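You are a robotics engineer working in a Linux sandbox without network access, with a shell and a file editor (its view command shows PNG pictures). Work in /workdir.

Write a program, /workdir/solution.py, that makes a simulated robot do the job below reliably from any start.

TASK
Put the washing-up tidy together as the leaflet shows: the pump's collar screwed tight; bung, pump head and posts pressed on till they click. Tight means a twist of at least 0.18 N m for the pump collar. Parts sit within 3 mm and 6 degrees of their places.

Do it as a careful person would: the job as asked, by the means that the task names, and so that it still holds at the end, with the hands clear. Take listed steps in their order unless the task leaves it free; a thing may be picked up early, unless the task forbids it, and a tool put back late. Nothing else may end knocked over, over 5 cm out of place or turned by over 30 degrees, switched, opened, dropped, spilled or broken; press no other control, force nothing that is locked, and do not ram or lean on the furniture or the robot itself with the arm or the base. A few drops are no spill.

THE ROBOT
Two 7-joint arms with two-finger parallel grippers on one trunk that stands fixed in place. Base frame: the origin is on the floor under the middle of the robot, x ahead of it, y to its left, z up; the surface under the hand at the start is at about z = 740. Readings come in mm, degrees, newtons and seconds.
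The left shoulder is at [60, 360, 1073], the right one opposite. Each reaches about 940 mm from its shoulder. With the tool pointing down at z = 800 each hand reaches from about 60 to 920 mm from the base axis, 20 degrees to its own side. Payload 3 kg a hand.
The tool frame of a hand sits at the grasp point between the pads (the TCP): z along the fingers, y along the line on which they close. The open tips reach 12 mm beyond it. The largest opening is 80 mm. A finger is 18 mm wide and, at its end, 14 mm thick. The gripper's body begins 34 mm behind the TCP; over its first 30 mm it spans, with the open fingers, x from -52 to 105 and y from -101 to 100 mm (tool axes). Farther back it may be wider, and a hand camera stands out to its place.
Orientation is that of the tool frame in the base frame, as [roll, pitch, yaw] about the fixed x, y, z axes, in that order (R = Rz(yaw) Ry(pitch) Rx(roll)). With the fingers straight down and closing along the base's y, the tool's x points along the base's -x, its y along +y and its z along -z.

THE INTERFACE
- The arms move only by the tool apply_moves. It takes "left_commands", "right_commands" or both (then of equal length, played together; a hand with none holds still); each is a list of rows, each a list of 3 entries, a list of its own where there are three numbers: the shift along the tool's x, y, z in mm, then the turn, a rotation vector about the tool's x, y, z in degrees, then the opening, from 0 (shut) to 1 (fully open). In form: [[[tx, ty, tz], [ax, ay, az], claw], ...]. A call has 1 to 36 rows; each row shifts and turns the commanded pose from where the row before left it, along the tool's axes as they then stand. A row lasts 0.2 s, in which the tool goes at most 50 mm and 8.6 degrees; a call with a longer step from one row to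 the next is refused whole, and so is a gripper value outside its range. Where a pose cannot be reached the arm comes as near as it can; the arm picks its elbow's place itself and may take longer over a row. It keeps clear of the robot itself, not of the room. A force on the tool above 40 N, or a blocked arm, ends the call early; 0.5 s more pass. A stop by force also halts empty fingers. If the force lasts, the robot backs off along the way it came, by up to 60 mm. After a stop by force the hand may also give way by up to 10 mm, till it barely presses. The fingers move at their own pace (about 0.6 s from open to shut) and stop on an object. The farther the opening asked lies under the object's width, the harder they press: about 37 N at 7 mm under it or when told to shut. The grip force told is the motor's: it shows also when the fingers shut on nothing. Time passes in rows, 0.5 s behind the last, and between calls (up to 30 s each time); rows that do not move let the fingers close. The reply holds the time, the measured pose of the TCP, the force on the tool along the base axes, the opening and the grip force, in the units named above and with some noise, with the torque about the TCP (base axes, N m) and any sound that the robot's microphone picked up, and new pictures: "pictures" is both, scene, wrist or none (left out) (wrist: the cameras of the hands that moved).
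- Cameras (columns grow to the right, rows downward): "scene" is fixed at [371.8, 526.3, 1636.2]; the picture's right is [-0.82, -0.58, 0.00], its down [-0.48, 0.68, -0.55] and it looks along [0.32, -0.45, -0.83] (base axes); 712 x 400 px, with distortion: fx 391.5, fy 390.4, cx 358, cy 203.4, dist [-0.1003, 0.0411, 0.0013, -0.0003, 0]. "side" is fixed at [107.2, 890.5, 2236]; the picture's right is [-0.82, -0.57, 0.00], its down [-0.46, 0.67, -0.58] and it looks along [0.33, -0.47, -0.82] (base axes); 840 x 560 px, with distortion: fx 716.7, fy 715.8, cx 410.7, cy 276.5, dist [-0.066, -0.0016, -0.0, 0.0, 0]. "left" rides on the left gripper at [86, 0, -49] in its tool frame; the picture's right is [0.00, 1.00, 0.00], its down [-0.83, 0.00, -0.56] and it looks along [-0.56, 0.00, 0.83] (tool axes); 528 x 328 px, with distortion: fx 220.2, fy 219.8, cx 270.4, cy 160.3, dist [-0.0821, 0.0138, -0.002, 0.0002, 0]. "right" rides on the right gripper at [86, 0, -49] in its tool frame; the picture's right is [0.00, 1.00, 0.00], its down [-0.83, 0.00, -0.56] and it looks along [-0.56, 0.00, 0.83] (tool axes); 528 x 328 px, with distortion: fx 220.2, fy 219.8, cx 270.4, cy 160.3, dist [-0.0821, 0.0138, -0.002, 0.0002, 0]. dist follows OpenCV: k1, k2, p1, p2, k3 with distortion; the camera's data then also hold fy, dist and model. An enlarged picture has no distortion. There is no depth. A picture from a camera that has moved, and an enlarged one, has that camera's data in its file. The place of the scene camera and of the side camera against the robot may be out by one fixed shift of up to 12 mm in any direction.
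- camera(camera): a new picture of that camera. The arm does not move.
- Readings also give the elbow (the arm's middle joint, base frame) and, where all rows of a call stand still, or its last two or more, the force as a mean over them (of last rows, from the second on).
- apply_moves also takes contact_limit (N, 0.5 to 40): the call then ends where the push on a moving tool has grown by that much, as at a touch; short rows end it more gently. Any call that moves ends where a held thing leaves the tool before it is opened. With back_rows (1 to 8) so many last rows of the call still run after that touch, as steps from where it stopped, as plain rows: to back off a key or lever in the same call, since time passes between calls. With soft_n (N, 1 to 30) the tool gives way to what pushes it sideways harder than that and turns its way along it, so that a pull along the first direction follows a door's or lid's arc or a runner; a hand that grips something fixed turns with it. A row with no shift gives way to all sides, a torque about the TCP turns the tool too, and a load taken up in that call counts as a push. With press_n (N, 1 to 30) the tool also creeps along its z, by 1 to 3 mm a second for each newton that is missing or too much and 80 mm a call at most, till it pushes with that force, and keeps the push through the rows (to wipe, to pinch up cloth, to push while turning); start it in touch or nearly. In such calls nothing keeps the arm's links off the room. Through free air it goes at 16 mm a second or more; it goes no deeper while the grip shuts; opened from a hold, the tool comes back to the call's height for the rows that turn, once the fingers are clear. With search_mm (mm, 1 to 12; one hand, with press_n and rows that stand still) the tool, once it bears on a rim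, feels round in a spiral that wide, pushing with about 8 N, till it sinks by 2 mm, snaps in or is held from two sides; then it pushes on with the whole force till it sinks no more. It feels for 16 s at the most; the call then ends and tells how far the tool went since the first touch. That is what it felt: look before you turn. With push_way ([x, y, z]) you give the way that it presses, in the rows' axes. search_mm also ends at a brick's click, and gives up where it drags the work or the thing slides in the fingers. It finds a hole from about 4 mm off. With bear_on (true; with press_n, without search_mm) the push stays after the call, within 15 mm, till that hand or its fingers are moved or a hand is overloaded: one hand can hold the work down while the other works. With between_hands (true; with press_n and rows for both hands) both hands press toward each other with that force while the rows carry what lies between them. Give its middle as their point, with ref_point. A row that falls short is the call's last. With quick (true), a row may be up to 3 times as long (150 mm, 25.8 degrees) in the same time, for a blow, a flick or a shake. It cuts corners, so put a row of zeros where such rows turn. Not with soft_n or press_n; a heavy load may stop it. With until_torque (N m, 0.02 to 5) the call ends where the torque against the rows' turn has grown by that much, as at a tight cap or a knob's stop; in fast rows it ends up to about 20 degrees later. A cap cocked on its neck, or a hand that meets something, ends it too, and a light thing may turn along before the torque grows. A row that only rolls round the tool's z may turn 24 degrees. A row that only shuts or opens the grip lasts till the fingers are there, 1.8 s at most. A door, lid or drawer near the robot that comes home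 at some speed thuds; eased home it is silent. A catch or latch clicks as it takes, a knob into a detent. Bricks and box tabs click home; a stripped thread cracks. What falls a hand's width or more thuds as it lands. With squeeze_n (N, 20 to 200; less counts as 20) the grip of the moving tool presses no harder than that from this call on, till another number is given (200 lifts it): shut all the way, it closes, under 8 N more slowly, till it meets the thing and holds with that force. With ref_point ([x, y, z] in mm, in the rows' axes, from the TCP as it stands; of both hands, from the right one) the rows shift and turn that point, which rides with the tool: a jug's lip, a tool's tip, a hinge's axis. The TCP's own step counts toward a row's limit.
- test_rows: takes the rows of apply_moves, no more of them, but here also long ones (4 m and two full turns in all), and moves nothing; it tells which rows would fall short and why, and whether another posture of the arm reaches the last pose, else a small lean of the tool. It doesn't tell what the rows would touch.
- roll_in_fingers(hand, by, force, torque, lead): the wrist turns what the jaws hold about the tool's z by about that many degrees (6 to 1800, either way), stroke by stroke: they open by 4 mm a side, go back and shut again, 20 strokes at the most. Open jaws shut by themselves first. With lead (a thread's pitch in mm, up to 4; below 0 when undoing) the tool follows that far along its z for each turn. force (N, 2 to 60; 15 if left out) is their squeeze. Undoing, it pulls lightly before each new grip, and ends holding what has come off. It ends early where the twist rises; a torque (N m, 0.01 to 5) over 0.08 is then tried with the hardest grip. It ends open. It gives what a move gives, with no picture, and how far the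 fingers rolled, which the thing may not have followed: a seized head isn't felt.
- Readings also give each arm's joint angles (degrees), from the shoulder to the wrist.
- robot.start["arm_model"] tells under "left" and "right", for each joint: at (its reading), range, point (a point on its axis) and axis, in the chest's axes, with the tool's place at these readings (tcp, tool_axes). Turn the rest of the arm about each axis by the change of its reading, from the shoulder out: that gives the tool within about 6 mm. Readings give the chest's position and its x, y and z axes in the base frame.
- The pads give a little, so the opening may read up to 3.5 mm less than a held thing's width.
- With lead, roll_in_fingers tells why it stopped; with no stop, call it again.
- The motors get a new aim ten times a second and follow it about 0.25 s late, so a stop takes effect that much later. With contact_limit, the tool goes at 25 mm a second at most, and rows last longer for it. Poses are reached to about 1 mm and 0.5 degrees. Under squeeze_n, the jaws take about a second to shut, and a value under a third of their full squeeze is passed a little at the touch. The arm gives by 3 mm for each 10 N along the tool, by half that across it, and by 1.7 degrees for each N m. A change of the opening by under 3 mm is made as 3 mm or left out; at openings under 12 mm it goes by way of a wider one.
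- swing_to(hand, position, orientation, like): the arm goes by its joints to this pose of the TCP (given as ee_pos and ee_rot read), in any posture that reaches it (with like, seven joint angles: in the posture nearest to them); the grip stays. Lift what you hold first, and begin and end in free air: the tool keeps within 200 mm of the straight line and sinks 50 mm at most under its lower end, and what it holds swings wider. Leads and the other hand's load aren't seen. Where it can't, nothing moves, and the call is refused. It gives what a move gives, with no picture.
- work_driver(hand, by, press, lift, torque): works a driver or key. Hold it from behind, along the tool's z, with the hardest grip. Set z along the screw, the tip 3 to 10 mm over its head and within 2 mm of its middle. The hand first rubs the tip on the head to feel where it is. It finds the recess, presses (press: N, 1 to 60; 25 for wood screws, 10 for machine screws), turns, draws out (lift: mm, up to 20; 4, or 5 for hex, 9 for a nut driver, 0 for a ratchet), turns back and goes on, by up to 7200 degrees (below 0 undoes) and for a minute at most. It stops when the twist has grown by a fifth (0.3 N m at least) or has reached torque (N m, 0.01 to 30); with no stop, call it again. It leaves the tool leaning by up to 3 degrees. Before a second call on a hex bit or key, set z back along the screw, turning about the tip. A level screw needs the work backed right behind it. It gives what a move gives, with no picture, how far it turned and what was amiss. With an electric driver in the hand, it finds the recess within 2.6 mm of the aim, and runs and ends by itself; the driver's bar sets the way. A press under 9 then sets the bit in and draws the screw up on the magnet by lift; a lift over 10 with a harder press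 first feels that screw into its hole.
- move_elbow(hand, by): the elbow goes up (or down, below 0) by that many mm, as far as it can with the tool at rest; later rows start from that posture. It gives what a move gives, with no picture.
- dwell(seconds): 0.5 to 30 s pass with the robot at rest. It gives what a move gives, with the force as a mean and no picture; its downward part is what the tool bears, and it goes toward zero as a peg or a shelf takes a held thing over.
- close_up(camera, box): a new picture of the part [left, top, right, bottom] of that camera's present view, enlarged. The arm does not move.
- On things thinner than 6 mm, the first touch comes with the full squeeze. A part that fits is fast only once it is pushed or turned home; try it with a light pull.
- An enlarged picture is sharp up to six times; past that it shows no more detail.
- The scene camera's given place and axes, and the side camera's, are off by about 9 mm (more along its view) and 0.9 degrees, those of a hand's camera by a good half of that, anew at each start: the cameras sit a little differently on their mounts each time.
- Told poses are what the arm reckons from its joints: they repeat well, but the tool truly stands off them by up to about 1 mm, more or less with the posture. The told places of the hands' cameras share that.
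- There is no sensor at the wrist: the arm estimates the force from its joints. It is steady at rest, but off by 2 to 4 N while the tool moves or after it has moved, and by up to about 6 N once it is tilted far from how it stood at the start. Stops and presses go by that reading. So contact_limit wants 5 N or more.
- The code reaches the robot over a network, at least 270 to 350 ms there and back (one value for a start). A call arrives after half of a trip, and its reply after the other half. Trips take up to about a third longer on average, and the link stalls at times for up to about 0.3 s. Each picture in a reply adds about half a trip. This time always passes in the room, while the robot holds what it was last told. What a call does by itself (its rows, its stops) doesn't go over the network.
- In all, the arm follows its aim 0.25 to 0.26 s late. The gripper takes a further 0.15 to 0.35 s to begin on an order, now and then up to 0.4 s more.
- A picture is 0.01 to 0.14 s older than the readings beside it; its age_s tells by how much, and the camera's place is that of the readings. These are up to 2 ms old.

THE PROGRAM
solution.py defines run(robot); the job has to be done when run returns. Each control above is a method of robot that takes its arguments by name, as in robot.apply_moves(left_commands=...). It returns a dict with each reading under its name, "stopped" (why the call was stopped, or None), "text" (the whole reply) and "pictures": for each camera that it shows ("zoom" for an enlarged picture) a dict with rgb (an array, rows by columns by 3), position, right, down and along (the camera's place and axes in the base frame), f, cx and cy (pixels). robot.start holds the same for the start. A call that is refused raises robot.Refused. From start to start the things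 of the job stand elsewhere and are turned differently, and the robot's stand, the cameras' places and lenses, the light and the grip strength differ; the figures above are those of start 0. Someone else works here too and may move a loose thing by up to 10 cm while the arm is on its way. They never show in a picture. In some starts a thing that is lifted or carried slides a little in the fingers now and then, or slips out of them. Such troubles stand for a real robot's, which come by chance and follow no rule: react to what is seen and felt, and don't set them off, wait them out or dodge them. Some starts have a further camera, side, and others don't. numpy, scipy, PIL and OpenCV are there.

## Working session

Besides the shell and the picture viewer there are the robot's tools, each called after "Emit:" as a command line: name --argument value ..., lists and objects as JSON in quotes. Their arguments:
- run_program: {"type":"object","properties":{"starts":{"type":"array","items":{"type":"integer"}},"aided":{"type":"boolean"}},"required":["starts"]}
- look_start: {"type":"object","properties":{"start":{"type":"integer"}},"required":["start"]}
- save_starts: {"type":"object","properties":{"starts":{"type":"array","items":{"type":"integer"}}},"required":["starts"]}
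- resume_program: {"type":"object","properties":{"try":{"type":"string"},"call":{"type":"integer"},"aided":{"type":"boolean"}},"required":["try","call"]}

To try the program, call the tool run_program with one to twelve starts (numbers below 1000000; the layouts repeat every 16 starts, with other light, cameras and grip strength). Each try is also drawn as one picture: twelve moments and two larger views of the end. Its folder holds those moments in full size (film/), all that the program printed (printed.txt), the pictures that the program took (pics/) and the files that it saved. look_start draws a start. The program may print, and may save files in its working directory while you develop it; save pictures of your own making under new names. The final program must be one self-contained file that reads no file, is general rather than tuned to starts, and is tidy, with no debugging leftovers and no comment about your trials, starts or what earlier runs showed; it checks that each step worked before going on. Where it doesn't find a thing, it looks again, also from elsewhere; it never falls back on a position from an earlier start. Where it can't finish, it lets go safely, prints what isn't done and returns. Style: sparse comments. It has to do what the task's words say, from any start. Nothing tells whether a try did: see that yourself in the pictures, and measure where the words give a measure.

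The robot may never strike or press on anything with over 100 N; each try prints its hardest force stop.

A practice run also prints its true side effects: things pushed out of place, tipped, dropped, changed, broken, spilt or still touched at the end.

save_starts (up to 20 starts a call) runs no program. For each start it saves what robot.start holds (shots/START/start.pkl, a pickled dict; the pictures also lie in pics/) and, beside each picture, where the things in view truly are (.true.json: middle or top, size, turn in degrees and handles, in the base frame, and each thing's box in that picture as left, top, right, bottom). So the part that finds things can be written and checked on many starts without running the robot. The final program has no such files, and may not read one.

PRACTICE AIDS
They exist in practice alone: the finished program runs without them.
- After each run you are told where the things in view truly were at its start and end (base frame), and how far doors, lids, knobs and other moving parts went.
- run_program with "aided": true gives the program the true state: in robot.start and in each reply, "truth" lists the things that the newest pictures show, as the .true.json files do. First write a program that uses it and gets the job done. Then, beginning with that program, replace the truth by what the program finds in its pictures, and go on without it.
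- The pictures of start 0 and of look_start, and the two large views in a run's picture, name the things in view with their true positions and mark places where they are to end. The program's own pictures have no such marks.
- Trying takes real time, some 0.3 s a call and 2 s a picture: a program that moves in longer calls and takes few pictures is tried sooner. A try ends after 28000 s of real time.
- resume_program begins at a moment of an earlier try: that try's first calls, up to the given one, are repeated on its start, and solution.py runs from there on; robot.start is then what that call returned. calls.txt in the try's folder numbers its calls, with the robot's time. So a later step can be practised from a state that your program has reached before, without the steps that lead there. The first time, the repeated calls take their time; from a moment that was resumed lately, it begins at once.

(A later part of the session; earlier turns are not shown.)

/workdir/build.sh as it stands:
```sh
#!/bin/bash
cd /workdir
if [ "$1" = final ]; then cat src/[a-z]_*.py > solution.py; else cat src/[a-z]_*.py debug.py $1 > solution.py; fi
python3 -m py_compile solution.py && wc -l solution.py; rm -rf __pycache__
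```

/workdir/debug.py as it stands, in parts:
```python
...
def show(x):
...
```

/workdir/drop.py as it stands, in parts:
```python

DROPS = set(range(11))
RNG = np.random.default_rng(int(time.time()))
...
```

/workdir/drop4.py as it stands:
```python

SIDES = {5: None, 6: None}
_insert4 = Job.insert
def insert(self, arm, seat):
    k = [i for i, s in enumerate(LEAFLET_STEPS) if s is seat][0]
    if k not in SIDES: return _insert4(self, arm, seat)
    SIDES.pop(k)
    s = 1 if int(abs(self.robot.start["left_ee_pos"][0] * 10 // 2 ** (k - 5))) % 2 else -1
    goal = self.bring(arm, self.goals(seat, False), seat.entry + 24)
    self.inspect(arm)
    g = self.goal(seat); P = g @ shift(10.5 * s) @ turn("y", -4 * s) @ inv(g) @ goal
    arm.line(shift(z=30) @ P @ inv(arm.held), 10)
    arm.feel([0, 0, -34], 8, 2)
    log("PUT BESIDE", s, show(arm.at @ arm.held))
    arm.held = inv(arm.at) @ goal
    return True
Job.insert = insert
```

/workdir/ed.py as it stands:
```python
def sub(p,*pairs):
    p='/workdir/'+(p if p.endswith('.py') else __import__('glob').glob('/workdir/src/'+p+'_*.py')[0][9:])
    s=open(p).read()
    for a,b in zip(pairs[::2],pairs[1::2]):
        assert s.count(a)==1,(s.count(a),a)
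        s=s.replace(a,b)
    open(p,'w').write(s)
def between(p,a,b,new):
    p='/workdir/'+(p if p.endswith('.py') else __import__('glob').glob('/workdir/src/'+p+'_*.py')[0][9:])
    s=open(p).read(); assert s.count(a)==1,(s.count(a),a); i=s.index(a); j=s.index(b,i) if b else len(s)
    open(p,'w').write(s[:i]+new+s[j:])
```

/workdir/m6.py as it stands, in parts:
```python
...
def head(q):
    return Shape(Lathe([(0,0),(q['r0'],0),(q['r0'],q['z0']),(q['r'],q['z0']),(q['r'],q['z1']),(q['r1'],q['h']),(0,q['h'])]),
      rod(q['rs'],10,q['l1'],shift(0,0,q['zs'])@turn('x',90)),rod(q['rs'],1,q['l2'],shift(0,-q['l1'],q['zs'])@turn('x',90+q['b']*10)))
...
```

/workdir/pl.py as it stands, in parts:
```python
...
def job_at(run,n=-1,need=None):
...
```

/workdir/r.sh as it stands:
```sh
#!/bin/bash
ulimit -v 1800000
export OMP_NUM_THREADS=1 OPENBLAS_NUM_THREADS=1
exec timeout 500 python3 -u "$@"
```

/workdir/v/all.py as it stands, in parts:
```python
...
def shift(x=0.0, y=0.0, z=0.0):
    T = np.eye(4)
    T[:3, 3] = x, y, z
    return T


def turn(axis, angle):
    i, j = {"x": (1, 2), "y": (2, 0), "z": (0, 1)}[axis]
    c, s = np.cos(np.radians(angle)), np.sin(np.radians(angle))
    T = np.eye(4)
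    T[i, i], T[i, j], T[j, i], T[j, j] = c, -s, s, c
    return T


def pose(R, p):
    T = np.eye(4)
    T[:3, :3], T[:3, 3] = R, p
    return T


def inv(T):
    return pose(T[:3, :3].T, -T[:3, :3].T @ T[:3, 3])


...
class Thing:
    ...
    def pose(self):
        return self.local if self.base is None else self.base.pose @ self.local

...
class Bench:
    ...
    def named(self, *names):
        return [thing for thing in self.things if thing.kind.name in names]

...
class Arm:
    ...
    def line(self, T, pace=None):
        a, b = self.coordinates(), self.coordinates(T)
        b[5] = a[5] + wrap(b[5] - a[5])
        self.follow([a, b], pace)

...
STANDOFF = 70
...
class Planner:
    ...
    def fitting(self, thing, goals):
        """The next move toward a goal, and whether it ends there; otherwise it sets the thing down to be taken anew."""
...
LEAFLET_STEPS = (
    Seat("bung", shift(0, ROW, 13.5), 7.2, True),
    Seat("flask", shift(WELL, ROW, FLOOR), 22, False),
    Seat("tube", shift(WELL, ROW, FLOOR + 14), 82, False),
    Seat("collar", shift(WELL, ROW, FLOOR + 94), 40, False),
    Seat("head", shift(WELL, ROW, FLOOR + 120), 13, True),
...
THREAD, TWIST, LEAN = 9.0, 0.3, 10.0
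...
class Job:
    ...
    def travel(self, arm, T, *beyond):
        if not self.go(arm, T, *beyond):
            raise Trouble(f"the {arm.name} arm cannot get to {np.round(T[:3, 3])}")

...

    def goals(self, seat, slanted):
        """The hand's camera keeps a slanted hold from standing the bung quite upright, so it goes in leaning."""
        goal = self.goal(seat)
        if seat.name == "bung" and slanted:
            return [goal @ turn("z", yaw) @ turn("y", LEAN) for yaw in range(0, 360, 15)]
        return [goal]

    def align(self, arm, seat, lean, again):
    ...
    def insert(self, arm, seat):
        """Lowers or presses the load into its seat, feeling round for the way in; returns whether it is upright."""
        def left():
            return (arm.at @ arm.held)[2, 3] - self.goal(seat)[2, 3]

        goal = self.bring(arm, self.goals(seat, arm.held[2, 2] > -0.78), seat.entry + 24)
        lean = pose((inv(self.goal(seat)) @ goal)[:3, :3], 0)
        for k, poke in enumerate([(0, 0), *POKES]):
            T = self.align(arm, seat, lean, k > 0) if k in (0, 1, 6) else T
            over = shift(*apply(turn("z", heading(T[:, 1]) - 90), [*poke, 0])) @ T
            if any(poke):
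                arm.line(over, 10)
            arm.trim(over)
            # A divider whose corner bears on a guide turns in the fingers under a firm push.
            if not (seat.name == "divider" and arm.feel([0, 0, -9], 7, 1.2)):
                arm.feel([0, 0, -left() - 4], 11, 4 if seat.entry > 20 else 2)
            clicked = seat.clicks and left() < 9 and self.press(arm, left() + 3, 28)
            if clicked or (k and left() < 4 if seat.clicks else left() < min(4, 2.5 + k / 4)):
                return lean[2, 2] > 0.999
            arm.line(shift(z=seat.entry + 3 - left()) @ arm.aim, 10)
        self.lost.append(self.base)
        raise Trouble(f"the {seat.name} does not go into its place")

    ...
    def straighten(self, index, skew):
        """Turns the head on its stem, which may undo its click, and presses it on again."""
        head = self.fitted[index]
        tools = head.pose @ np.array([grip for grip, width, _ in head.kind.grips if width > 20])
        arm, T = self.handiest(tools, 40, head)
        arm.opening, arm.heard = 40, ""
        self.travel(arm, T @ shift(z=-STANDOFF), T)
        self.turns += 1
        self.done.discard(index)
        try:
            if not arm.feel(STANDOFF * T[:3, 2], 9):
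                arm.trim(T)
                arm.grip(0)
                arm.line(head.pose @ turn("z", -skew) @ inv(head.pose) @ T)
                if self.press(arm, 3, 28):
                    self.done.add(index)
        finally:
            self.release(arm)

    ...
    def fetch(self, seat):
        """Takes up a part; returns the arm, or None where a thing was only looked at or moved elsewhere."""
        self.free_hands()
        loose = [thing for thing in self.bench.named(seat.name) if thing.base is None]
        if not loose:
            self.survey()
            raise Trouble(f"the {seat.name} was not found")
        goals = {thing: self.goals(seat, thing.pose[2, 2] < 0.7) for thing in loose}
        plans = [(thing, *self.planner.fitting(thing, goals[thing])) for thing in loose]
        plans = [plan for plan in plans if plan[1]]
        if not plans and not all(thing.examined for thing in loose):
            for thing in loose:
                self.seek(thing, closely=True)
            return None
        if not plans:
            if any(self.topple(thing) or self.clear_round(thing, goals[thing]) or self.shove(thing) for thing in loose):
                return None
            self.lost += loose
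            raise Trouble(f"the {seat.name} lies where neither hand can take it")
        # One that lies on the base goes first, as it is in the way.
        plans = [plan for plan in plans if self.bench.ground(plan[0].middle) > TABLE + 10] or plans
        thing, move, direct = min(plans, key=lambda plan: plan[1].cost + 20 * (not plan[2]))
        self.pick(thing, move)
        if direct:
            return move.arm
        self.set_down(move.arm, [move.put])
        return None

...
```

```bash
cd /workdir; cat src/d_find.py; cat src/e_arm.py
```

```text
# ---------------------------------------------------------------- finding things without a guess

def learn_wood(views):
    """Sets a camera's table tone to the commonest woody one on the table's plane."""
    grid, tones = np.mgrid[380:860:6, -480:480:6, TABLE:TABLE + 1].reshape(3, -1).T, []
    for view in views:
        uv = view.project(grid)
        u, v = uv[view.inside(uv)].astype(int).T
        tones.append(tone(view.image[v, u]))
    tones = np.vstack(tones)
    wood = np.array([0.28, 0.44])
    for width in (2, 1.5, 1, 1, 1, 1):
        near = (np.abs(tones[:, :2] - wood) < width * np.array([0.05, 0.08])).all(1)
        wood = np.median(tones[near, :2], axis=0)
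    views[0].lens.wood = np.float32([*wood, np.median(tones[near, 2])])


def overlap(offset):
    """The part of an array's axis that is left when it is shifted back by an offset."""
    return slice(offset, None) if offset >= 0 else slice(offset)


class Scan:
    """The evidence of several views, gathered in level layers over a patch of the table."""
    CELL, LAYER = 3.0, 10.0

    def __init__(self, views, low, high, clutter=()):
        self.views, self.low = views, np.array(low, float)
        self.size = ((np.array(high) - low) / self.CELL).astype(int)
        self.evidence = functools.lru_cache(5)(lambda cue: [view.evidence(cue, clutter) for view in views])
        self.layers = {}

    def layer(self, cue, level):
        if (cue, level) not in self.layers:
            self.layers[cue, level] = self.gather(cue, level)
        return self.layers[cue, level]

    def gather(self, cue, level):
        total = 0
        for view, evidence in zip(self.views, self.evidence(cue)):
            lens = np.array([[view.f, 0, view.centre[0]], [0, view.f, view.centre[1]], [0, 0, 1]])
            plane = (inv(view.camera) @ shift(*self.low, TABLE + level * self.LAYER))[:3, [1, 0, 3]]
            total += cv2.warpPerspective(np.float32(evidence), lens @ plane * [self.CELL, self.CELL, 1],
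                                         self.size[::-1], flags=cv2.INTER_LINEAR | cv2.WARP_INVERSE_MAP)
        return total if cue == "seen" else total / np.maximum(self.layer("seen", level), 1.3)

    @staticmethod
    @functools.lru_cache(None)
    def template(kind, rest):
        """Sample points of a resting thing: on its edges, with their tangents, and in and around its body."""
        T, rng = kind.rests[rest], np.random.default_rng(0)
        eyes = apply(inv(T), [(0, 0, 900), (-400, 0, 700), (200, 350, 700), (200, -350, 700)])
        points, tangents = map(np.vstack, zip(*[kind.shape.edges(eye, 2.0) for eye in eyes]))
        some = rng.choice(len(points), 110)
        skin = kind.shape.skin(max(2, kind.shape.reach // 20))
        skin = skin[~kind.shape.hides(eyes[0], skin, 4)]
        around = skin[rng.choice(len(skin), 3000)] + unit(rng.normal(size=(3000, 3)) * [1, 1, 0]) @ T[:3, :3] * 11
        around = around[kind.shape.distance(around) > 6][:40]
        return (apply(T, points[some]), tangents[some] @ T[:3, :3].T,
                apply(T, skin[rng.choice(len(skin), 40)]), apply(T, around))

    def score(self, kind, rest, yaw):
        points, tangents, body, around = self.template(kind, rest)
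        twice, upright = 2 * (np.arctan2(tangents[:, 1], tangents[:, 0]) + np.radians(yaw)), abs(tangents[:, 2]) > 0.8
        total = np.zeros(self.size, np.float32)
        for cue, at, weights in (("cos", points, np.cos(twice) * ~upright), ("sin", points, np.sin(twice) * ~upright),
                                 ("upright", points, upright * 1.0),
                                 (kind.colour, body, np.full(len(body), kind.vivid)),
                                 (kind.colour, around, np.full(len(around), -kind.vivid))):
            cells = apply(turn("z", yaw), at + 3 * UP) / [self.CELL, self.CELL, self.LAYER]
            for (i, j, level), weight in zip(np.round(cells).astype(int).tolist(), weights):
                if abs(weight) > 0.15:
                    patch = total[overlap(-i), overlap(-j)]
                    cv2.scaleAdd(self.layer(cue, level)[overlap(i), overlap(j)], weight / len(at), patch, patch)
        return total

    def guesses(self, kind, rests):
        """Likely poses of a kind of thing, the best first."""
        found, kept = [], []
        for rest in rests:
            for yaw in kind.yaws(rest):
                score = self.score(kind, rest, yaw)
                peaks = np.argwhere(score == cv2.dilate(score, np.ones((7, 7))))
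                found += [(score[i, j], rest, yaw, self.places([i, j]))
                          for i, j in peaks[np.argsort(-score[tuple(peaks.T)])[:40]]]
        for _, rest, yaw, place in sorted(found, key=lambda guess: -guess[0]):
            if not any(rest == r and abs(wrap(yaw - y)) < 35 and np.linalg.norm(place - p) < 0.25 * kind.shape.reach
                       for r, y, p in kept):
                kept.append((rest, yaw, place))
                yield shift(*place, TABLE + 3) @ turn("z", yaw) @ kind.rests[rest]

    def places(self, cells):
        return self.low + self.CELL * np.array(cells)

    def table(self):
        """The lines that bound the table, as rows of an outward normal and an offset."""
        wood = cv2.morphologyEx(np.uint8(self.layer("wood", 0) > 0.35), cv2.MORPH_OPEN, np.ones((9, 9)))
        return ConvexHull(self.places(np.argwhere(wood))).equations

    def leaflet(self):
        """The leaflet faces the robot: a band of paper with bare table before it and at both its ends."""
        paper, wood = (np.pad(self.layer(cue, 0), 85) for cue in ("white", "wood"))
        ends = cv2.blur(wood, (12, 8))
        bare = np.roll(cv2.blur(wood, (136, 6)), 4, 0) + 0.4 * sum(np.roll(ends, (-4, s), (0, 1)) for s in (78, -78))
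        score = (np.roll(cv2.blur(paper, (136, 12)), -7, 0) * bare)[85:-85, 85:-85]
        return shift(*self.places(np.unravel_index(score.argmax(), score.shape)) + [96, 0], TABLE) @ turn("z", -90)


def showing(views, shape, T, most=5):
    """The views that show most of a thing."""
    points = apply(T, shape.corners)[::1 + len(shape.corners) // 40]
    shown = []
    for view in views:
        uv = view.project(points)
        u, v = uv[view.inside(uv)].astype(int).T
        size = view.f / np.linalg.norm(points.mean(0) - view.camera[:3, 3])
        shown.append(view.unscreened[v, u].sum() / len(points) * size ** 0.5)
    return [views[i] for i in np.argsort(shown)[::-1][:most] if shown[i] > 0.25 * max(shown)]


def likeness(views, kind, T, others, riders=()):
    """The shares of a thing's edges, with those of what rides on it, and of its colour that the views bear out."""
    whole = kind.shape.carrying(riders)
    matches = np.array([view.match(whole, T, others, 2 * (len(views) > 1)) for view in views]).reshape(-1, 2)
    others = [*others, *((shape, T @ local) for shape, local in riders)]
    skin, tints = apply(T, kind.shape.skin(max(2, kind.shape.reach // 8))), []
    for view in views:
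        uv = view.project(skin)
        shown = np.flatnonzero(view.inside(uv))
        u, v = np.round(uv[shown[~view.hidden(skin[shown], others)]]).astype(int).T
        tints.extend(tinted(tone(view.image[v, u]) - view.lens.wood, kind.colour))
    return matches[:, 0] @ matches[:, 1] / (matches[:, 1].sum() + 5), sum(tints) / (len(tints) + 5)


class Thing:
    """A thing on the table, or one that is fitted and so moves with the base."""

    def __init__(self, kind, T):
        self.kind, self.local, self.base = kind, T, None
        self.fallen = self.confirmed = self.examined = False

    @property
    def pose(self):
        return self.local if self.base is None else self.base.pose @ self.local

    @pose.setter
    def pose(self, T):
        self.local = T if self.base is None else inv(self.base.pose) @ T

    def attach(self, base):
        T, self.base = self.pose, base
        self.pose = T

    @property
    def middle(self):
        return apply(self.pose, self.kind.shape.middle)


class Bench:
    """What is known to be on the table."""

    def __init__(self):
        self.things, self.sides = [], None

    @property
    def level(self):
        """The table's height; until the table has been surveyed, one that is over any part."""
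        return TABLE + 175 * (self.sides is None)

    def named(self, *names):
        return [thing for thing in self.things if thing.kind.name in names]

    def solids(self, but=None):
        return [(thing.kind.shape, thing.pose) for thing in self.things
                if but is None or but not in (thing, thing.base)]

    def riders(self, base):
        return [(thing.kind.shape, thing.local) for thing in self.things if base and thing.base is base]

    def holders(self, kind):
        return [tray.pose @ T for tray in self.named(*HOLDERS) for T in HOLDERS[tray.kind.name].get(kind.name, [])]

    def clutter(self):
        """The leaflet and the rims and fixtures of the trays, whose edges can be taken for a part's."""
        return [apply(thing.pose, hull) for thing in self.named("leaflet", "pump tray", "rail tray", "base")
                for hull in thing.kind.shape.hulls[thing.kind.name != "leaflet":]]

    def cloud(self, but=None):
        points = [apply(T, shape.skin(10 if shape is LEAFLET else 4)) for shape, T in self.solids(but)]
        points += [apply(leaflet.pose, WALL.skin(20)) for leaflet in self.named("leaflet")]
        points = np.vstack(points + [np.zeros((0, 3))])
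        return points[points[:, 2] > TABLE + 3]

    def ground(self, points, inset=0.0, but=None):
        """The height of the table, a tray's floor or the base's floor under the points."""
        height = np.full(np.shape(points)[:-1], self.level)
        for thing in self.named("pump tray", "rail tray", "base"):
            half = thing.kind.shape.solids[0].half
            within = (np.abs(apply(inv(thing.pose), points)[..., :2]) < half[:2] - inset).all(-1)
            height = np.where(within & (thing is not but), np.maximum(height, TABLE + 2 * half[2]), height)
        return height

    def margin(self, points):
        """How far points lie inside the table's edges."""
        return -(points[..., :2] @ self.sides[:, :2].T + self.sides[:, 2]).max(-1)

    def vacant(self, kind, T, but):
        """Whether a thing could be there: on the table, not on the leaflet, and not where another part stands."""
        skin, middle = apply(T, kind.shape.skin(max(4, kind.shape.reach // 8))), apply(T, kind.shape.middle)
        if self.sides is not None and self.margin(middle) < 5:
            return False
        for thing in self.things:
            if thing.kind.name == "leaflet":
                x, y, _ = apply(inv(thing.pose), middle)
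                if y > 98 or (abs(x) < 215 and y > -115):
                    return False
            elif (thing is not but and thing.kind not in TRAYS and kind not in TRAYS
                  and np.linalg.norm(thing.middle - middle) < thing.kind.shape.reach + kind.shape.reach):
                # A like thing nearby lends its edges to a guess before or behind it.
                near = 20 if thing.kind is kind else 2
                if (thing.kind.shape.distance(apply(inv(thing.pose), skin)) < near).mean() > 0.45:
                    return False
        return True

    def refit(self, views, kind, T, reach, but=None, settle=0):
        """Fits a thing about a guess; returns the pose and the shares of edges and colour that are borne out.

        With settle, its height is unknown at first, a lying thing may lean by that many degrees, and it is then
        put on what lies under it."""
        others, riders, upright = self.solids(but), self.riders(but), abs(T[2, 2]) > 0.9
        shape, slab = kind.shape.carrying(riders), kind in TRAYS or kind.name == "base"
        rise, lean = (2 if slab and len(views) == 1 else 0.3, 0.2) if kind.at_rest(T) else (2, 6)
        if settle:
            rise, lean = 7, lean if slab or (upright and kind.name != "bar" and len(views) > 1) else settle
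        yaw = 0.1 if kind.fold == ROUND and upright else min(20, 60 * reach / kind.shape.reach)
        start, doubt = T, [reach, reach, rise, lean, lean, yaw]
        T = fit(views, shape, start, doubt, others)
        if shape in (CUP, COLLAR) and len(views) == 1 and but and but.base is None and views[0].faces(shape, T):
            T = views[0].likelier(shape, T, fit(views, shape, upended(shape, start), doubt, others), others)
        corners = apply(T, kind.shape.corners)
        above = (corners[:, 2] - (TABLE if slab else self.ground(corners, 4))).min()
        holding = [H for H in self.holders(kind) if gap(H, T)[0] < 12 and T[2, 2] > 0.98]
        above = T[2, 3] - holding[0][2, 3] if holding else above
        if settle and (above < 2.5 or slab or holding):
            T = shift(z=-above) @ T
            sliding = np.array([2, 2, 0.01, 0.01, 0.01, 2])
            T = polish(views, shape, T, shift(*apply(T, shape.middle)), T, sliding, others)
        shares = likeness(views, kind, T, others, riders)
        if slab:
            T = flat(T)
        elif kind.fold == ROUND and not upright:
            T = T @ turn("z", heading(T[:3, :3].T @ np.cross(UP, T[:3, 2])))
        return T, *shares

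    def search(self, scan, kind, rests, but=None):
        """The worth and the pose of the guess that the scan's views bear out best; the pose may be None."""
        def tried(T, reach, lean):
            T, edges, colour = self.refit(showing(scan.views, kind.shape, T), kind, T, reach, but, settle=lean)
            return (edges + 0.5 * min(colour, 0.6)) * (colour > 0.25 and self.vacant(kind, T, but)), edges, T

        def possible(T):
            return self.vacant(kind, T, but) and showing(scan.views, kind.shape, T)

        slab = kind in TRAYS or kind.name == "base"
        guesses = (T if slab else shift(z=self.ground(apply(T, kind.shape.middle)) - TABLE - 3) @ T
                   for T in scan.guesses(kind, rests))
        guesses = itertools.chain(self.holders(kind) if 0 in rests else [], guesses)
        found = [tried(T, 10, 5) for T in itertools.islice(filter(possible, guesses), kind.guesses * len(rests))]
        if kind.shape is DIVIDER and any(rests):
            slots = [base.pose @ shift(x, ROW, FLOOR) for base in self.named("base") for x in (-SLOT, SLOT)]
            found += [tried(slot @ T, 10, 10) for slot in slots for T in ASTRAY if possible(slot @ T)]
        for reach, lean in [(10, 20)] * any(rests) + [(6, 5)]:
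            found += [tried(T, reach, lean) for _, _, T in sorted(found, key=lambda one: -one[0])[:3]]
        least = 0.3 if kind in TRAYS or self.sides is None else 0.48
        return max([(worth, T) for worth, edges, T in found if worth and edges > least],
                   key=lambda one: one[0], default=(0, None))


# ---------------------------------------------------------------- moving an arm

class Trouble(Exception):
    """A step did not go as planned; the message says how."""


def dot(a, b):
    return (a * b).sum(-1, keepdims=True)


class Arm:
    """Keeps the commanded pose (aim), the measured one (at) and what the hand holds."""

    def __init__(self, robot, name):
        self.robot, self.name, self.side = robot, name, 1 if name == "left" else -1
        self.shoulder = np.add(robot.start["chest position"], robot.start["arm_model"][name]["point"][0])
        self.lens, self.load, self.held, self.dropped, self.heard = Lens(), None, None, None, ""
        self.offers = 0
        self.read(robot.start)
        self.aim, self.opening = self.at, min(80, self.width)

    def read(self, reply):
        R = Rotation.from_euler("xyz", reply[f"{self.name}_ee_rot"], degrees=True).as_matrix()
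        self.at, self.width = pose(R, reply[f"{self.name}_ee_pos"]), reply[f"{self.name}_grip_width"]
        self.twist, self.stopped = reply[f"{self.name}_wrist_torque"][2], reply.get("stopped") or ""
        self.heard += str(reply.get("heard") or "")
        self.joints = reply[f"{self.name}_joint angles"]

    @property
    def wound(self):
        """Whether the shoulder's joints have drifted against each other, toward their ends."""
        return abs(self.joints[0]) > 105 or abs(self.joints[2]) > 75

    def unwind(self, T):
        """Swings the tool to a pose, with the joints near their middles."""
        orientation = Rotation.from_matrix(T[:3, :3]).as_euler("xyz", degrees=True)
        self.read(self.robot.swing_to(hand=self.name, position=T[:3, 3].tolist(),
                                      orientation=orientation.tolist(), like=[0, 15, 0, 100, 0, 65, 0]))
        self.aim = self.at
        self.check_load()

    def check_load(self):
        if self.load and ("left the tool" in self.stopped or self.width < self.load.kind.thinnest - 5):
            self.load.pose = self.at @ self.held
            self.dropped, self.load = self.load, None
            raise Trouble(f"the {self.dropped.kind.name} slipped out of the fingers")

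    def posture(self, T):
        """For tool poses, with the elbow up: wrist, elbow, the wrist's bend, its swing aside, and the hand's roll."""
        z, flange = T[..., :3, 2], T[..., :3, 3] - 207 * T[..., :3, 2]
        wrist = flange - 88 * unit((flange - self.shoulder) * [1, 1, 0])
        for _ in range(4):
            stretch = np.linalg.norm(wrist - self.shoulder, axis=-1, keepdims=True)
            along, left = unit(wrist - self.shoulder), unit(np.cross(UP, wrist - self.shoulder))
            cos = np.clip((326.6 ** 2 + stretch ** 2 - 392.8 ** 2) / (2 * 326.6 * stretch), -1, 1)
            elbow = self.shoulder + 326.6 * (cos * along + np.sqrt(1 - cos ** 2) * np.cross(along, left))
            forearm = 0.978 * unit(wrist - elbow) + 0.21 * np.cross(left, unit(wrist - elbow))
            square = forearm - dot(forearm, z) * z
            sense = np.where(dot(square, np.cross(z, left)) < 0, -1, 1)
            out = unit(square) * sense
            wrist = flange - 88 * out
        bend = sense * np.arccos(np.clip(dot(forearm, z), -1, 1))
        swing = np.arccos(np.clip(dot(np.cross(out, z), left), -1, 1))
        roll = self.side * np.arctan2(dot(np.cross(out, T[..., :3, 0]), z), -dot(out, T[..., :3, 0]))
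        bend, swing, roll = np.degrees([bend, swing, roll])[..., 0]
        return wrist, elbow, bend, swing, wrap(roll + 45) - 45

    def strain(self, T):
        """A cost for holding the tool at these poses, infinite out of reach."""
        wrist, _, bend, swing, roll = self.posture(T)
        stretch = np.linalg.norm(wrist - self.shoulder, axis=-1)
        tilt = np.degrees(np.arccos(np.clip(-T[..., 2, 2], -1, 1)))
        excess = [(stretch - 660) / 18, (330 - stretch) / 30, (30 - bend) / 14, (swing - 45) / 18,
                  (abs(roll + 45) - 70) / 35, tilt / 22, (-60 - self.side * T[..., 1, 3]) / 80]
        able = (stretch < 718) & (stretch > 240) & (bend > -20) & (bend < 150) & (abs(roll + 45) < 155) & (tilt < 65)
        return np.where(able, (np.maximum(excess, 0) ** 2).sum(0), np.inf)

    def bodies(self, T, opening):
        wrist, elbow = self.posture(T)[:2]
        return [(fingers(round(opening)), T), (PALM, T), (FOREARM, pose(aligning(UP, elbow - wrist), wrist))]

    def coordinates(self, T=None):
        """Place, tilt and a yaw that is unwrapped as the last joint goes, of a pose or of the present aim."""
        T, roll = (self.aim, self.joints[6]) if T is None else (T, self.posture(T)[4])
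        tilt, near = aligning(-UP, T[:3, 2]), heading(T[:3, 3] - self.shoulder) + self.side * roll
        return np.r_[T[:3, 3], rotvec(tilt)[:2], near + wrap(heading(tilt.T @ -T[:3, 0]) - near)]

    @staticmethod
    def placed(c):
        return pose(rotation([c[3], c[4], 0]), c[:3]) @ turn("z", c[5]) @ DOWN

    def leg(self, a, b, pace):
        """Poses, one a row, that ease from coordinates a to b."""
        degrees = np.linalg.norm(b[3:5] - a[3:5]) + abs(b[5] - a[5])
        rows = max(np.linalg.norm(b[:3] - a[:3]) / pace, degrees / 7.5)
        if rows < 0.002:
            return []
        speeds = np.r_[0.3, 0.65, np.ones(int(np.ceil(rows)) - 1), 0.65, 0.3] if rows > 0.3 else np.ones(1)
        return [self.placed(a + (b - a) * f) for f in np.cumsum(speeds) / speeds.sum()]

    def rows(self, poses):
        steps = [unstep(inv(a) @ b).tolist() for a, b in zip([self.aim, *poses], poses)]
        return {f"{self.name}_commands": [[d[:3], d[3:], self.opening / 80] for d in steps]}

    def play(self, poses, **options):
        """Runs the poses, one a row; returns whether all were run."""
        for first in range(0, len(poses), 36):
            some = poses[first:first + 36]
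            self.read(self.robot.apply_moves(**self.rows(some), pictures="none", **options))
            if self.stopped:
                way = unit(some[-1][:3, 3] - self.aim[:3, 3])
                along = shift(*way * (way @ (self.at - self.aim)[:3, 3])) @ self.aim
                self.aim = along if "contact_limit" in options and gap(along, self.at)[0] < 5 else self.at
            else:
                self.aim = some[-1]
            self.check_load()
            if self.stopped:
                return False
        return True

    def able(self, route):
        """Whether the robot says that it can follow a route of coordinates."""
        count = max(1, 34 // (len(route) - 1))
        poses = [self.placed(a + (b - a) * (k + 1) / count) for a, b in zip(route, route[1:]) for k in range(count)]
        return "every row is in reach" in self.robot.test_rows(**self.rows(poses[-36:]))["text"]

    def follow(self, route, pace=None):
        """Goes through free air along a route of coordinates."""
        pace = pace or (30 if self.load else 45)
        poses = [T for a, b in zip(route, route[1:]) for T in self.leg(a, b, pace)]
        for _ in range(2):
            if not self.play(poses):
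                raise Trouble(f"the {self.name} arm was stopped: {self.stopped}")
            error = unstep(inv(self.aim) @ self.at)
            off = max(np.linalg.norm(error[:3]) / 3, np.linalg.norm(error[3:]) / 2)
            poses, self.aim = [self.aim] * 2, self.aim @ step(error * (1 if off > 1 else 0.3))
            if off <= 1:
                return
            if off > 4:
                break
        raise Trouble(f"the {self.name} arm fell short of its aim")

    def line(self, T, pace=None):
        a, b = self.coordinates(), self.coordinates(T)
        b[5] = a[5] + wrap(b[5] - a[5])
        self.follow([a, b], pace)

    def trim(self, T):
        """Takes out what is left of the error between the tool and a pose close by."""
        for _ in range(4):
            distance, degrees = gap(self.at, T)
            if distance < 0.25 and degrees < 0.15:
                break
            self.play([self.aim @ inv(self.at) @ T])

    def feel(self, vector, force, pace=4.0):
        """Shifts the tool until it meets this force; returns whether it did."""
        count = int(np.ceil(np.linalg.norm(vector) / pace))
        return not self.play([shift(*np.multiply(vector, (k + 1) / count)) @ self.aim for k in range(count)],
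                             contact_limit=force)

    def grip(self, opening):
        self.opening = min(80, opening)
        self.play([self.aim] * 2)

    def wrench(self, torque):
        """Shuts the fingers and turns them on, up to a torque; returns the most that they met."""
        def turned():
            """The mean of the torque reading and of what the arm's give tells."""
            self.play([self.aim @ turn("z", 1.5)] * 3)
            return (self.twist + rotvec(inv(self.at) @ self.aim)[2] / 1.7) / 2

        free, most = turned(), 0
        self.grip(0)
        for _ in range(12):
            most = max(most, turned() - free)
            if most > torque:
                break
        return most

    def look(self, points, screens=()):
        """An enlarged picture of the hand's camera that holds the points."""
        q = apply(inv(self.at @ MOUNT @ step(self.lens.offset)), points)
        xy = np.clip(q[:, :2] / np.maximum(q[:, 2:], 1), -1.5, 1.5)
        r2 = dot(xy, xy)
        size = np.array([528, 328])
        uv = np.clip(size / 2 + 220 * xy * (1 - 0.08 * r2 + 0.014 * r2 * r2), 0, size)
        half = size / 2 * np.clip(((uv.max(0) - uv.min(0) + 20) / size).max(), 1 / 6, 1)
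        middle = np.clip((uv.max(0) + uv.min(0)) / 2, half, size - half)
        return self.close_up([*middle - half, *middle + half], screens)

    def close_up(self, box, screens=()):
        picture = self.robot.close_up(camera=self.name, box=[float(v) for v in box])["pictures"]["zoom"]
        return View(picture, self.lens, [(fingers(round(self.width)), self.at), *screens])
```

```bash
cd /workdir; cp -r src src_4; cat > e3.py <<'EOF'
from ed import *
sub('g', '''    def goals(self, seat, slanted):
        """The hand's camera keeps a slanted hold from standing the bung quite upright, so it goes in leaning."""
        goal = self.goal(seat)
        if seat.name == "bung" and slanted:
            return [goal @ turn("z", yaw) @ turn("y", LEAN) for yaw in range(0, 360, 15)]
        return [goal]
''', '''    def goals(self, seat, thing, slanted):
        """The poses in which a part may go in, for an upright or a slanted hold."""
        goal = self.goal(seat)
        if seat.name == "bung" and slanted:
            # The hand's camera keeps the bung from standing quite upright, so it goes in leaning.
            return [goal @ turn("z", yaw) @ turn("y", LEAN) for yaw in range(0, 360, 15)]
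        if seat.name == "head" and slanted and thing.examined:
            # A head that cannot be put on straight is turned on its stem afterwards.
            return [goal @ turn("z", yaw) for yaw in range(-50, 51, 25)]
        return [goal]
''',
'self.goals(seat, arm.held[2, 2] > -0.78)', 'self.goals(seat, arm.load, arm.held[2, 2] > -0.78)',
'self.goals(seat, thing.pose[2, 2] < 0.7)', 'self.goals(seat, thing, thing.pose[2, 2] < 0.7)',
'''        arm.opening, arm.heard = 40, ""
        self.travel(arm, T @ shift(z=-STANDOFF), T)
''','''        arm.opening, arm.heard, turned = 40, "", head.pose @ turn("z", -skew) @ inv(head.pose) @ T
        self.travel(arm, T @ shift(z=-STANDOFF), T, turned)
''',
'''                arm.line(head.pose @ turn("z", -skew) @ inv(head.pose) @ T)
''','''                arm.line(turned)
''')
EOF
python3 e3.py; sed -i 's/self.goals(seat, False)/self.goals(seat, arm.load, False)/' drop4.py; grep -n "goals(" debug.py drop*.py; ./build.sh
cat > t3.py <<'EOF'
from pl import *
for n in (75,90):
  for yaw in (0,-15,20,60,120,180):
    job=job_at('051_start210',n); h=job.bench.named('head')[0]; t0=time.time()
    B=job.base.pose; M=B@turn('z',yaw)@inv(B)
    for t in job.bench.named('base','flask','tube','collar','bung'): t.pose=M@t.pose
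    out=[]
    for ex in (False,True):
        h.examined=ex
        m,d=job.planner.fitting(h,job.goals(LEAFLET_STEPS[4],h,True)); out.append((m and round(m.cost,1),d))
    print(n,yaw,show(job.base.pose),show(h),out,'%.0fs'%(time.time()-t0))
EOF
./r.sh t3.py
```

```text
drop4.py:9:    goal = self.bring(arm, self.goals(seat, arm.load, False), seat.entry + 24)
2316 solution.py
75 0 <552.2 100.7 740.0 t0.0 y165.0> head<611.9 475.4 758.7 t87.4 y-81.1> [(None, True), (np.float64(11.9), False)] 9s
75 -15 <552.2 100.7 740.0 t0.0 y150.0> head<611.9 475.4 758.7 t87.4 y-81.1> [(np.float64(11.9), False), (np.float64(11.9), False)] 7s
75 20 <552.2 100.7 740.0 t0.0 y-175.0> head<611.9 475.4 758.7 t87.4 y-81.1> [(None, True), (np.float64(11.6), False)] 8s
75 60 <552.2 100.7 740.0 t0.0 y-135.0> head<611.9 475.4 758.7 t87.4 y-81.1> [(np.float64(11.6), False), (np.float64(11.6), False)] 8s
75 120 <552.2 100.7 740.0 t0.0 y-75.0> head<611.9 475.4 758.7 t87.4 y-81.1> [(np.float64(11.6), False), (np.float64(12.5), False)] 7s
75 180 <552.2 100.7 740.0 t0.0 y-15.0> head<611.9 475.4 758.7 t87.4 y-81.1> [(np.float64(12.4), False), (np.float64(12.4), False)] 5s
90 0 <552.2 100.7 740.0 t0.0 y165.0> head<612.7 482.9 757.6 t88.0 y-63.8> [(None, True), (np.float64(11.6), False)] 9s
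90 -15 <552.2 100.7 740.0 t0.0 y150.0> head<612.7 482.9 757.6 t88.0 y-63.8> [(np.float64(11.6), False), (np.float64(11.6), False)] 7s
90 20 <552.2 100.7 740.0 t0.0 y-175.0> head<612.7 482.9 757.6 t88.0 y-63.8> [(None, True), (np.float64(11.3), False)] 8s
90 60 <552.2 100.7 740.0 t0.0 y-135.0> head<612.7 482.9 757.6 t88.0 y-63.8> [(np.float64(11.3), False), (np.float64(11.3), False)] 8s
90 120 <552.2 100.7 740.0 t0.0 y-75.0> head<612.7 482.9 757.6 t88.0 y-63.8> [(np.float64(11.3), False), (np.float64(11.3), False)] 8s
90 180 <552.2 100.7 740.0 t0.0 y-15.0> head<612.7 482.9 757.6 t88.0 y-63.8> [(np.float64(12.8), False), (np.float64(12.8), False)] 6s
```

```bash
cd /workdir; (sed 's/DROPS = set(range(11))/DROPS = {4}/' drop.py; cat drop4.py; cat <<'EOF'

_goals = Job.goals
def goals(self, seat, thing, slanted):
    if seat.name == "head":
        thing.examined = True
        return [self.goal(seat) @ turn("z", yaw) for yaw in (-50, 50)] + (_goals(self, seat, thing, slanted) if slanted else [])
    return _goals(self, seat, thing, slanted)
Job.goals = goals
EOF
) > drop5.py; ./build.sh drop5.py
```

```text
2362 solution.py
```

Emit:
run_program --starts '[210,212,211,213]' --aided true

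```text
start 210: the program ran to its end; ended at 1290 s after 660 calls; force stops 0; side effects: none; picture: runs/052_start210/film.png
truly, at the start (base frame, mm): tidy base middle [660.0, 104.0, 758.0], turned 144.0 degrees; square soap flask middle [666.0, 293.0, 788.0], turned -114.0 degrees; pump tube middle [725.0, 450.0, 809.0], turned -90.0 degrees; sponge divider middle [637.0, -155.0, 777.0], turned -98.0 degrees; sponge divider middle [627.0, -234.0, 777.0], turned -98.0 degrees; brush holder middle [729.0, -147.0, 784.0], turned -98.0 degrees; bamboo bar middle [551.0, -184.0, 758.0], turned -98.0 degrees; pump collar middle [684.0, 501.0, 754.0], turned 117.0 degrees; pump head middle [611.0, 483.0, 759.0], turned -95.0 degrees; drain bung middle [628.0, 454.0, 754.0], turned 19.0 degrees; rail post middle [737.0, -239.0, 827.0], turned -98.0 degrees; rail post middle [730.0, -293.0, 827.0], turned -98.0 degrees; rail insert middle [647.0, -197.0, 749.0], turned -98.0 degrees; tidy leaflet middle [921.0, 20.0, 873.0], turned -91.0 degrees; pump insert middle [650.0, 500.0, 785.0], turned -90.0 degrees
truly, at the end (base frame, mm): tidy base middle [548.0, 99.0, 758.0], turned 165.0 degrees; square soap flask middle [636.0, 88.0, 801.0], turned -104.0 degrees; pump tube middle [636.0, 88.0, 827.0], turned -70.0 degrees; sponge divider middle [575.0, 105.0, 785.0], turned 165.0 degrees; sponge divider middle [526.0, 117.0, 785.0], turned -15.0 degrees; brush holder middle [466.0, 133.0, 792.0], turned 30.0 degrees; bamboo bar middle [538.0, 58.0, 908.0], turned -15.0 degrees; pump collar middle [636.0, 88.0, 847.0], turned 113.0 degrees; pump head middle [639.0, 101.0, 887.0], turned 166.0 degrees; drain bung middle [551.0, 110.0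, 767.0], turned 41.0 degrees; rail post middle [639.0, 32.0, 836.0], turned -120.0 degrees; rail post middle [436.0, 85.0, 836.0], turned 60.0 degrees; pump insert middle [650.0, 500.0, 785.0], turned -90.0 degrees
Trying again: the head slipped out of the fingers
Trying again: the spout was turned aside
Trying again: the divider is not seen in its place
Trying again: the divider is not seen in its place
The tidy is assembled.

start 212: the program ran to its end; ended at 1462 s after 703 calls; force stops 0; side effects: none; picture: runs/052_start212/film.png
truly, at the start (base frame, mm): tidy base middle [605.0, 201.0, 758.0], turned 52.0 degrees; square soap flask middle [891.0, 578.0, 788.0], turned 57.0 degrees; pump tube middle [720.0, 454.0, 809.0], turned -88.0 degrees; sponge divider middle [615.0, -104.0, 777.0], turned -90.0 degrees; sponge divider middle [616.0, -184.0, 777.0], turned -90.0 degrees; brush holder middle [705.0, -83.0, 784.0], turned -90.0 degrees; bamboo bar middle [560.0, -30.0, 755.0], turned -154.0 degrees; pump collar middle [611.0, 560.0, 754.0], turned -88.0 degrees; pump head middle [591.0, 495.0, 759.0], turned -88.0 degrees; drain bung middle [696.0, 495.0, 754.0], turned -1.0 degrees; rail post middle [726.0, -173.0, 827.0], turned -90.0 degrees; rail post middle [726.0, -228.0, 827.0], turned -90.0 degrees; rail insert middle [631.0, -144.0, 749.0], turned -90.0 degrees; pump insert middle [644.0, 502.0, 785.0], turned -88.0 degrees
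truly, at the end (base frame, mm): tidy base middle [528.0, 163.0, 758.0], turned 177.0 degrees; square soap flask middle [616.0, 170.0, 801.0], turned -95.0 degrees; pump tube middle [616.0, 170.0, 827.0], turned 172.0 degrees; sponge divider middle [554.0, 173.0, 785.0], turned 177.0 degrees; sponge divider middle [505.0, 176.0, 785.0], turned 177.0 degrees; brush holder middle [440.0, 180.0, 792.0], turned -175.0 degrees; bamboo bar middle [525.0, 121.0, 908.0], turned -3.0 degrees; pump collar middle [616.0, 170.0, 847.0], turned -51.0 degrees; pump head middle [616.0, 183.0, 887.0], turned -179.0 degrees; drain bung middle [529.0, 175.0, 767.0], turned 57.0 degrees; rail post middle [630.0, 115.0, 836.0], turned -168.0 degrees; rail post middle [420.0, 128.0, 836.0], turned 72.0 degrees; pump insert middle [644.0, 500.0, 785.0], turned -88.0 degrees
Trying again: the hand missed the flask
Trying again: the head slipped out of the fingers
Trying again: the spout was turned aside
Trying again: the spout was turned aside
Trying again: the divider is not seen in its place
Trying again: the divider is not seen in its place
The tidy is assembled.

start 211: the program ran to its end; ended at 1283 s after 743 calls; force stops 0; side effects: none; picture: runs/052_start211/film.png
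truly, at the start (base frame, mm): tidy base middle [700.0, 2.0, 758.0], turned -131.0 degrees; square soap flask middle [948.0, 182.0, 788.0], turned -121.0 degrees; pump tube middle [820.0, 247.0, 809.0], turned -96.0 degrees; sponge divider middle [747.0, -355.0, 777.0], turned -96.0 degrees; sponge divider middle [739.0, -435.0, 777.0], turned -96.0 degrees; brush holder middle [838.0, -344.0, 784.0], turned -96.0 degrees; bamboo bar middle [572.0, -297.0, 752.0], turned -5.0 degrees; pump collar middle [728.0, 368.0, 754.0], turned -96.0 degrees; pump head middle [803.0, 352.0, 759.0], turned 125.0 degrees; drain bung middle [753.0, 242.0, 754.0], turned 41.0 degrees; rail post middle [850.0, -436.0, 827.0], turned -96.0 degrees; rail post middle [844.0, -490.0, 827.0], turned -96.0 degrees; pump insert middle [751.0, 305.0, 785.0], turned -96.0 degrees; rail insert middle [758.0, -397.0, 749.0], turned -96.0 degrees
truly, at the end (base frame, mm): tidy base middle [492.0, 1.0, 758.0], turned 90.0 degrees; square soap flask middle [1012.0, 180.0, 788.0], turned -121.0 degrees; pump tube middle [820.0, 247.0, 809.0], turned -96.0 degrees; sponge divider middle [747.0, -355.0, 777.0], turned -96.0 degrees; sponge divider middle [739.0, -435.0, 777.0], turned -96.0 degrees; brush holder middle [838.0, -344.0, 784.0], turned -96.0 degrees; bamboo bar middle [572.0, -297.0, 752.0], turned -5.0 degrees; pump collar middle [728.0, 368.0, 754.0], turned -96.0 degrees; pump head middle [803.0, 352.0, 759.0], turned 125.0 degrees; drain bung middle [504.0, 1.0, 767.0], turned 55.0 degrees; rail post middle [850.0, -436.0, 827.0], turned -96.0 degrees; rail post middle [844.0, -490.0, 827.0], turned -96.0 degrees; rail insert middle [758.0, -397.0, 749.0], turned -96.0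 degrees; pump insert middle [751.0, 305.0, 785.0], turned -96.0 degrees
Trying again: the flask was not where it had been seen
Not done: flask, tube, collar, head, divider, divider, cup, post, post, bar.

start 213: the program ran to its end; ended at 1563 s after 795 calls; force stops 0; side effects: none; picture: runs/052_start213/film.png
truly, at the start (base frame, mm): tidy base middle [734.0, 73.0, 758.0], turned -82.0 degrees; square soap flask middle [871.0, 498.0, 788.0], turned -168.0 degrees; pump tube middle [789.0, 345.0, 809.0], turned -92.0 degrees; sponge divider middle [686.0, -249.0, 777.0], turned -87.0 degrees; sponge divider middle [690.0, -329.0, 777.0], turned -87.0 degrees; brush holder middle [507.0, -14.0, 779.0], turned 86.0 degrees; bamboo bar middle [606.0, -293.0, 758.0], turned -87.0 degrees; pump collar middle [730.0, 462.0, 754.0], turned 179.0 degrees; pump head middle [705.0, 376.0, 759.0], turned 82.0 degrees; drain bung middle [684.0, 331.0, 759.0], turned -92.0 degrees; rail post middle [799.0, -314.0, 827.0], turned -87.0 degrees; rail post middle [802.0, -369.0, 827.0], turned -87.0 degrees; pump insert middle [716.0, 398.0, 785.0], turned -92.0 degrees; rail insert middle [703.0, -288.0, 749.0], turned -87.0 degrees
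truly, at the end (base frame, mm): tidy base middle [551.0, 160.0, 758.0], turned 150.0 degrees; square soap flask middle [634.0, 127.0, 801.0], turned 62.0 degrees; pump tube middle [634.0, 127.0, 827.0], turned -112.0 degrees; sponge divider middle [579.0, 159.0, 785.0], turned -30.0 degrees; sponge divider middle [536.0, 183.0, 785.0], turned -30.0 degrees; brush holder middle [481.0, 215.0, 792.0], turned -161.0 degrees; bamboo bar middle [530.0, 124.0, 908.0], turned -30.0 degrees; pump collar middle [634.0, 127.0, 847.0], turned -153.0 degrees; pump head middle [640.0, 138.0, 887.0], turned 150.0 degrees; drain bung middle [557.0, 171.0, 767.0], turned -83.0 degrees; rail post middle [621.0, 72.0, 836.0], turned -150.0 degrees; rail post middle [439.0, 176.0, 836.0], turned 75.0 degrees; pump insert middle [717.0, 399.0, 785.0], turned -92.0 degrees; rail insert middle [703.0, -288.0, 749.0], turned -87.0 degrees
Trying again: the head slipped out of the fingers
Trying again: the spout was turned aside
Trying again: the spout was turned aside
Trying again: the divider is not seen in its place
Trying again: the divider is not seen in its place
Trying again: the post slipped out of the fingers
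Trying again: the post was not where it had been seen
Trying again: the post is not seen in its place
Trying again: the post does not click, so it has to be turned end for end
Trying again: the base is not where it was
The tidy is assembled.
```

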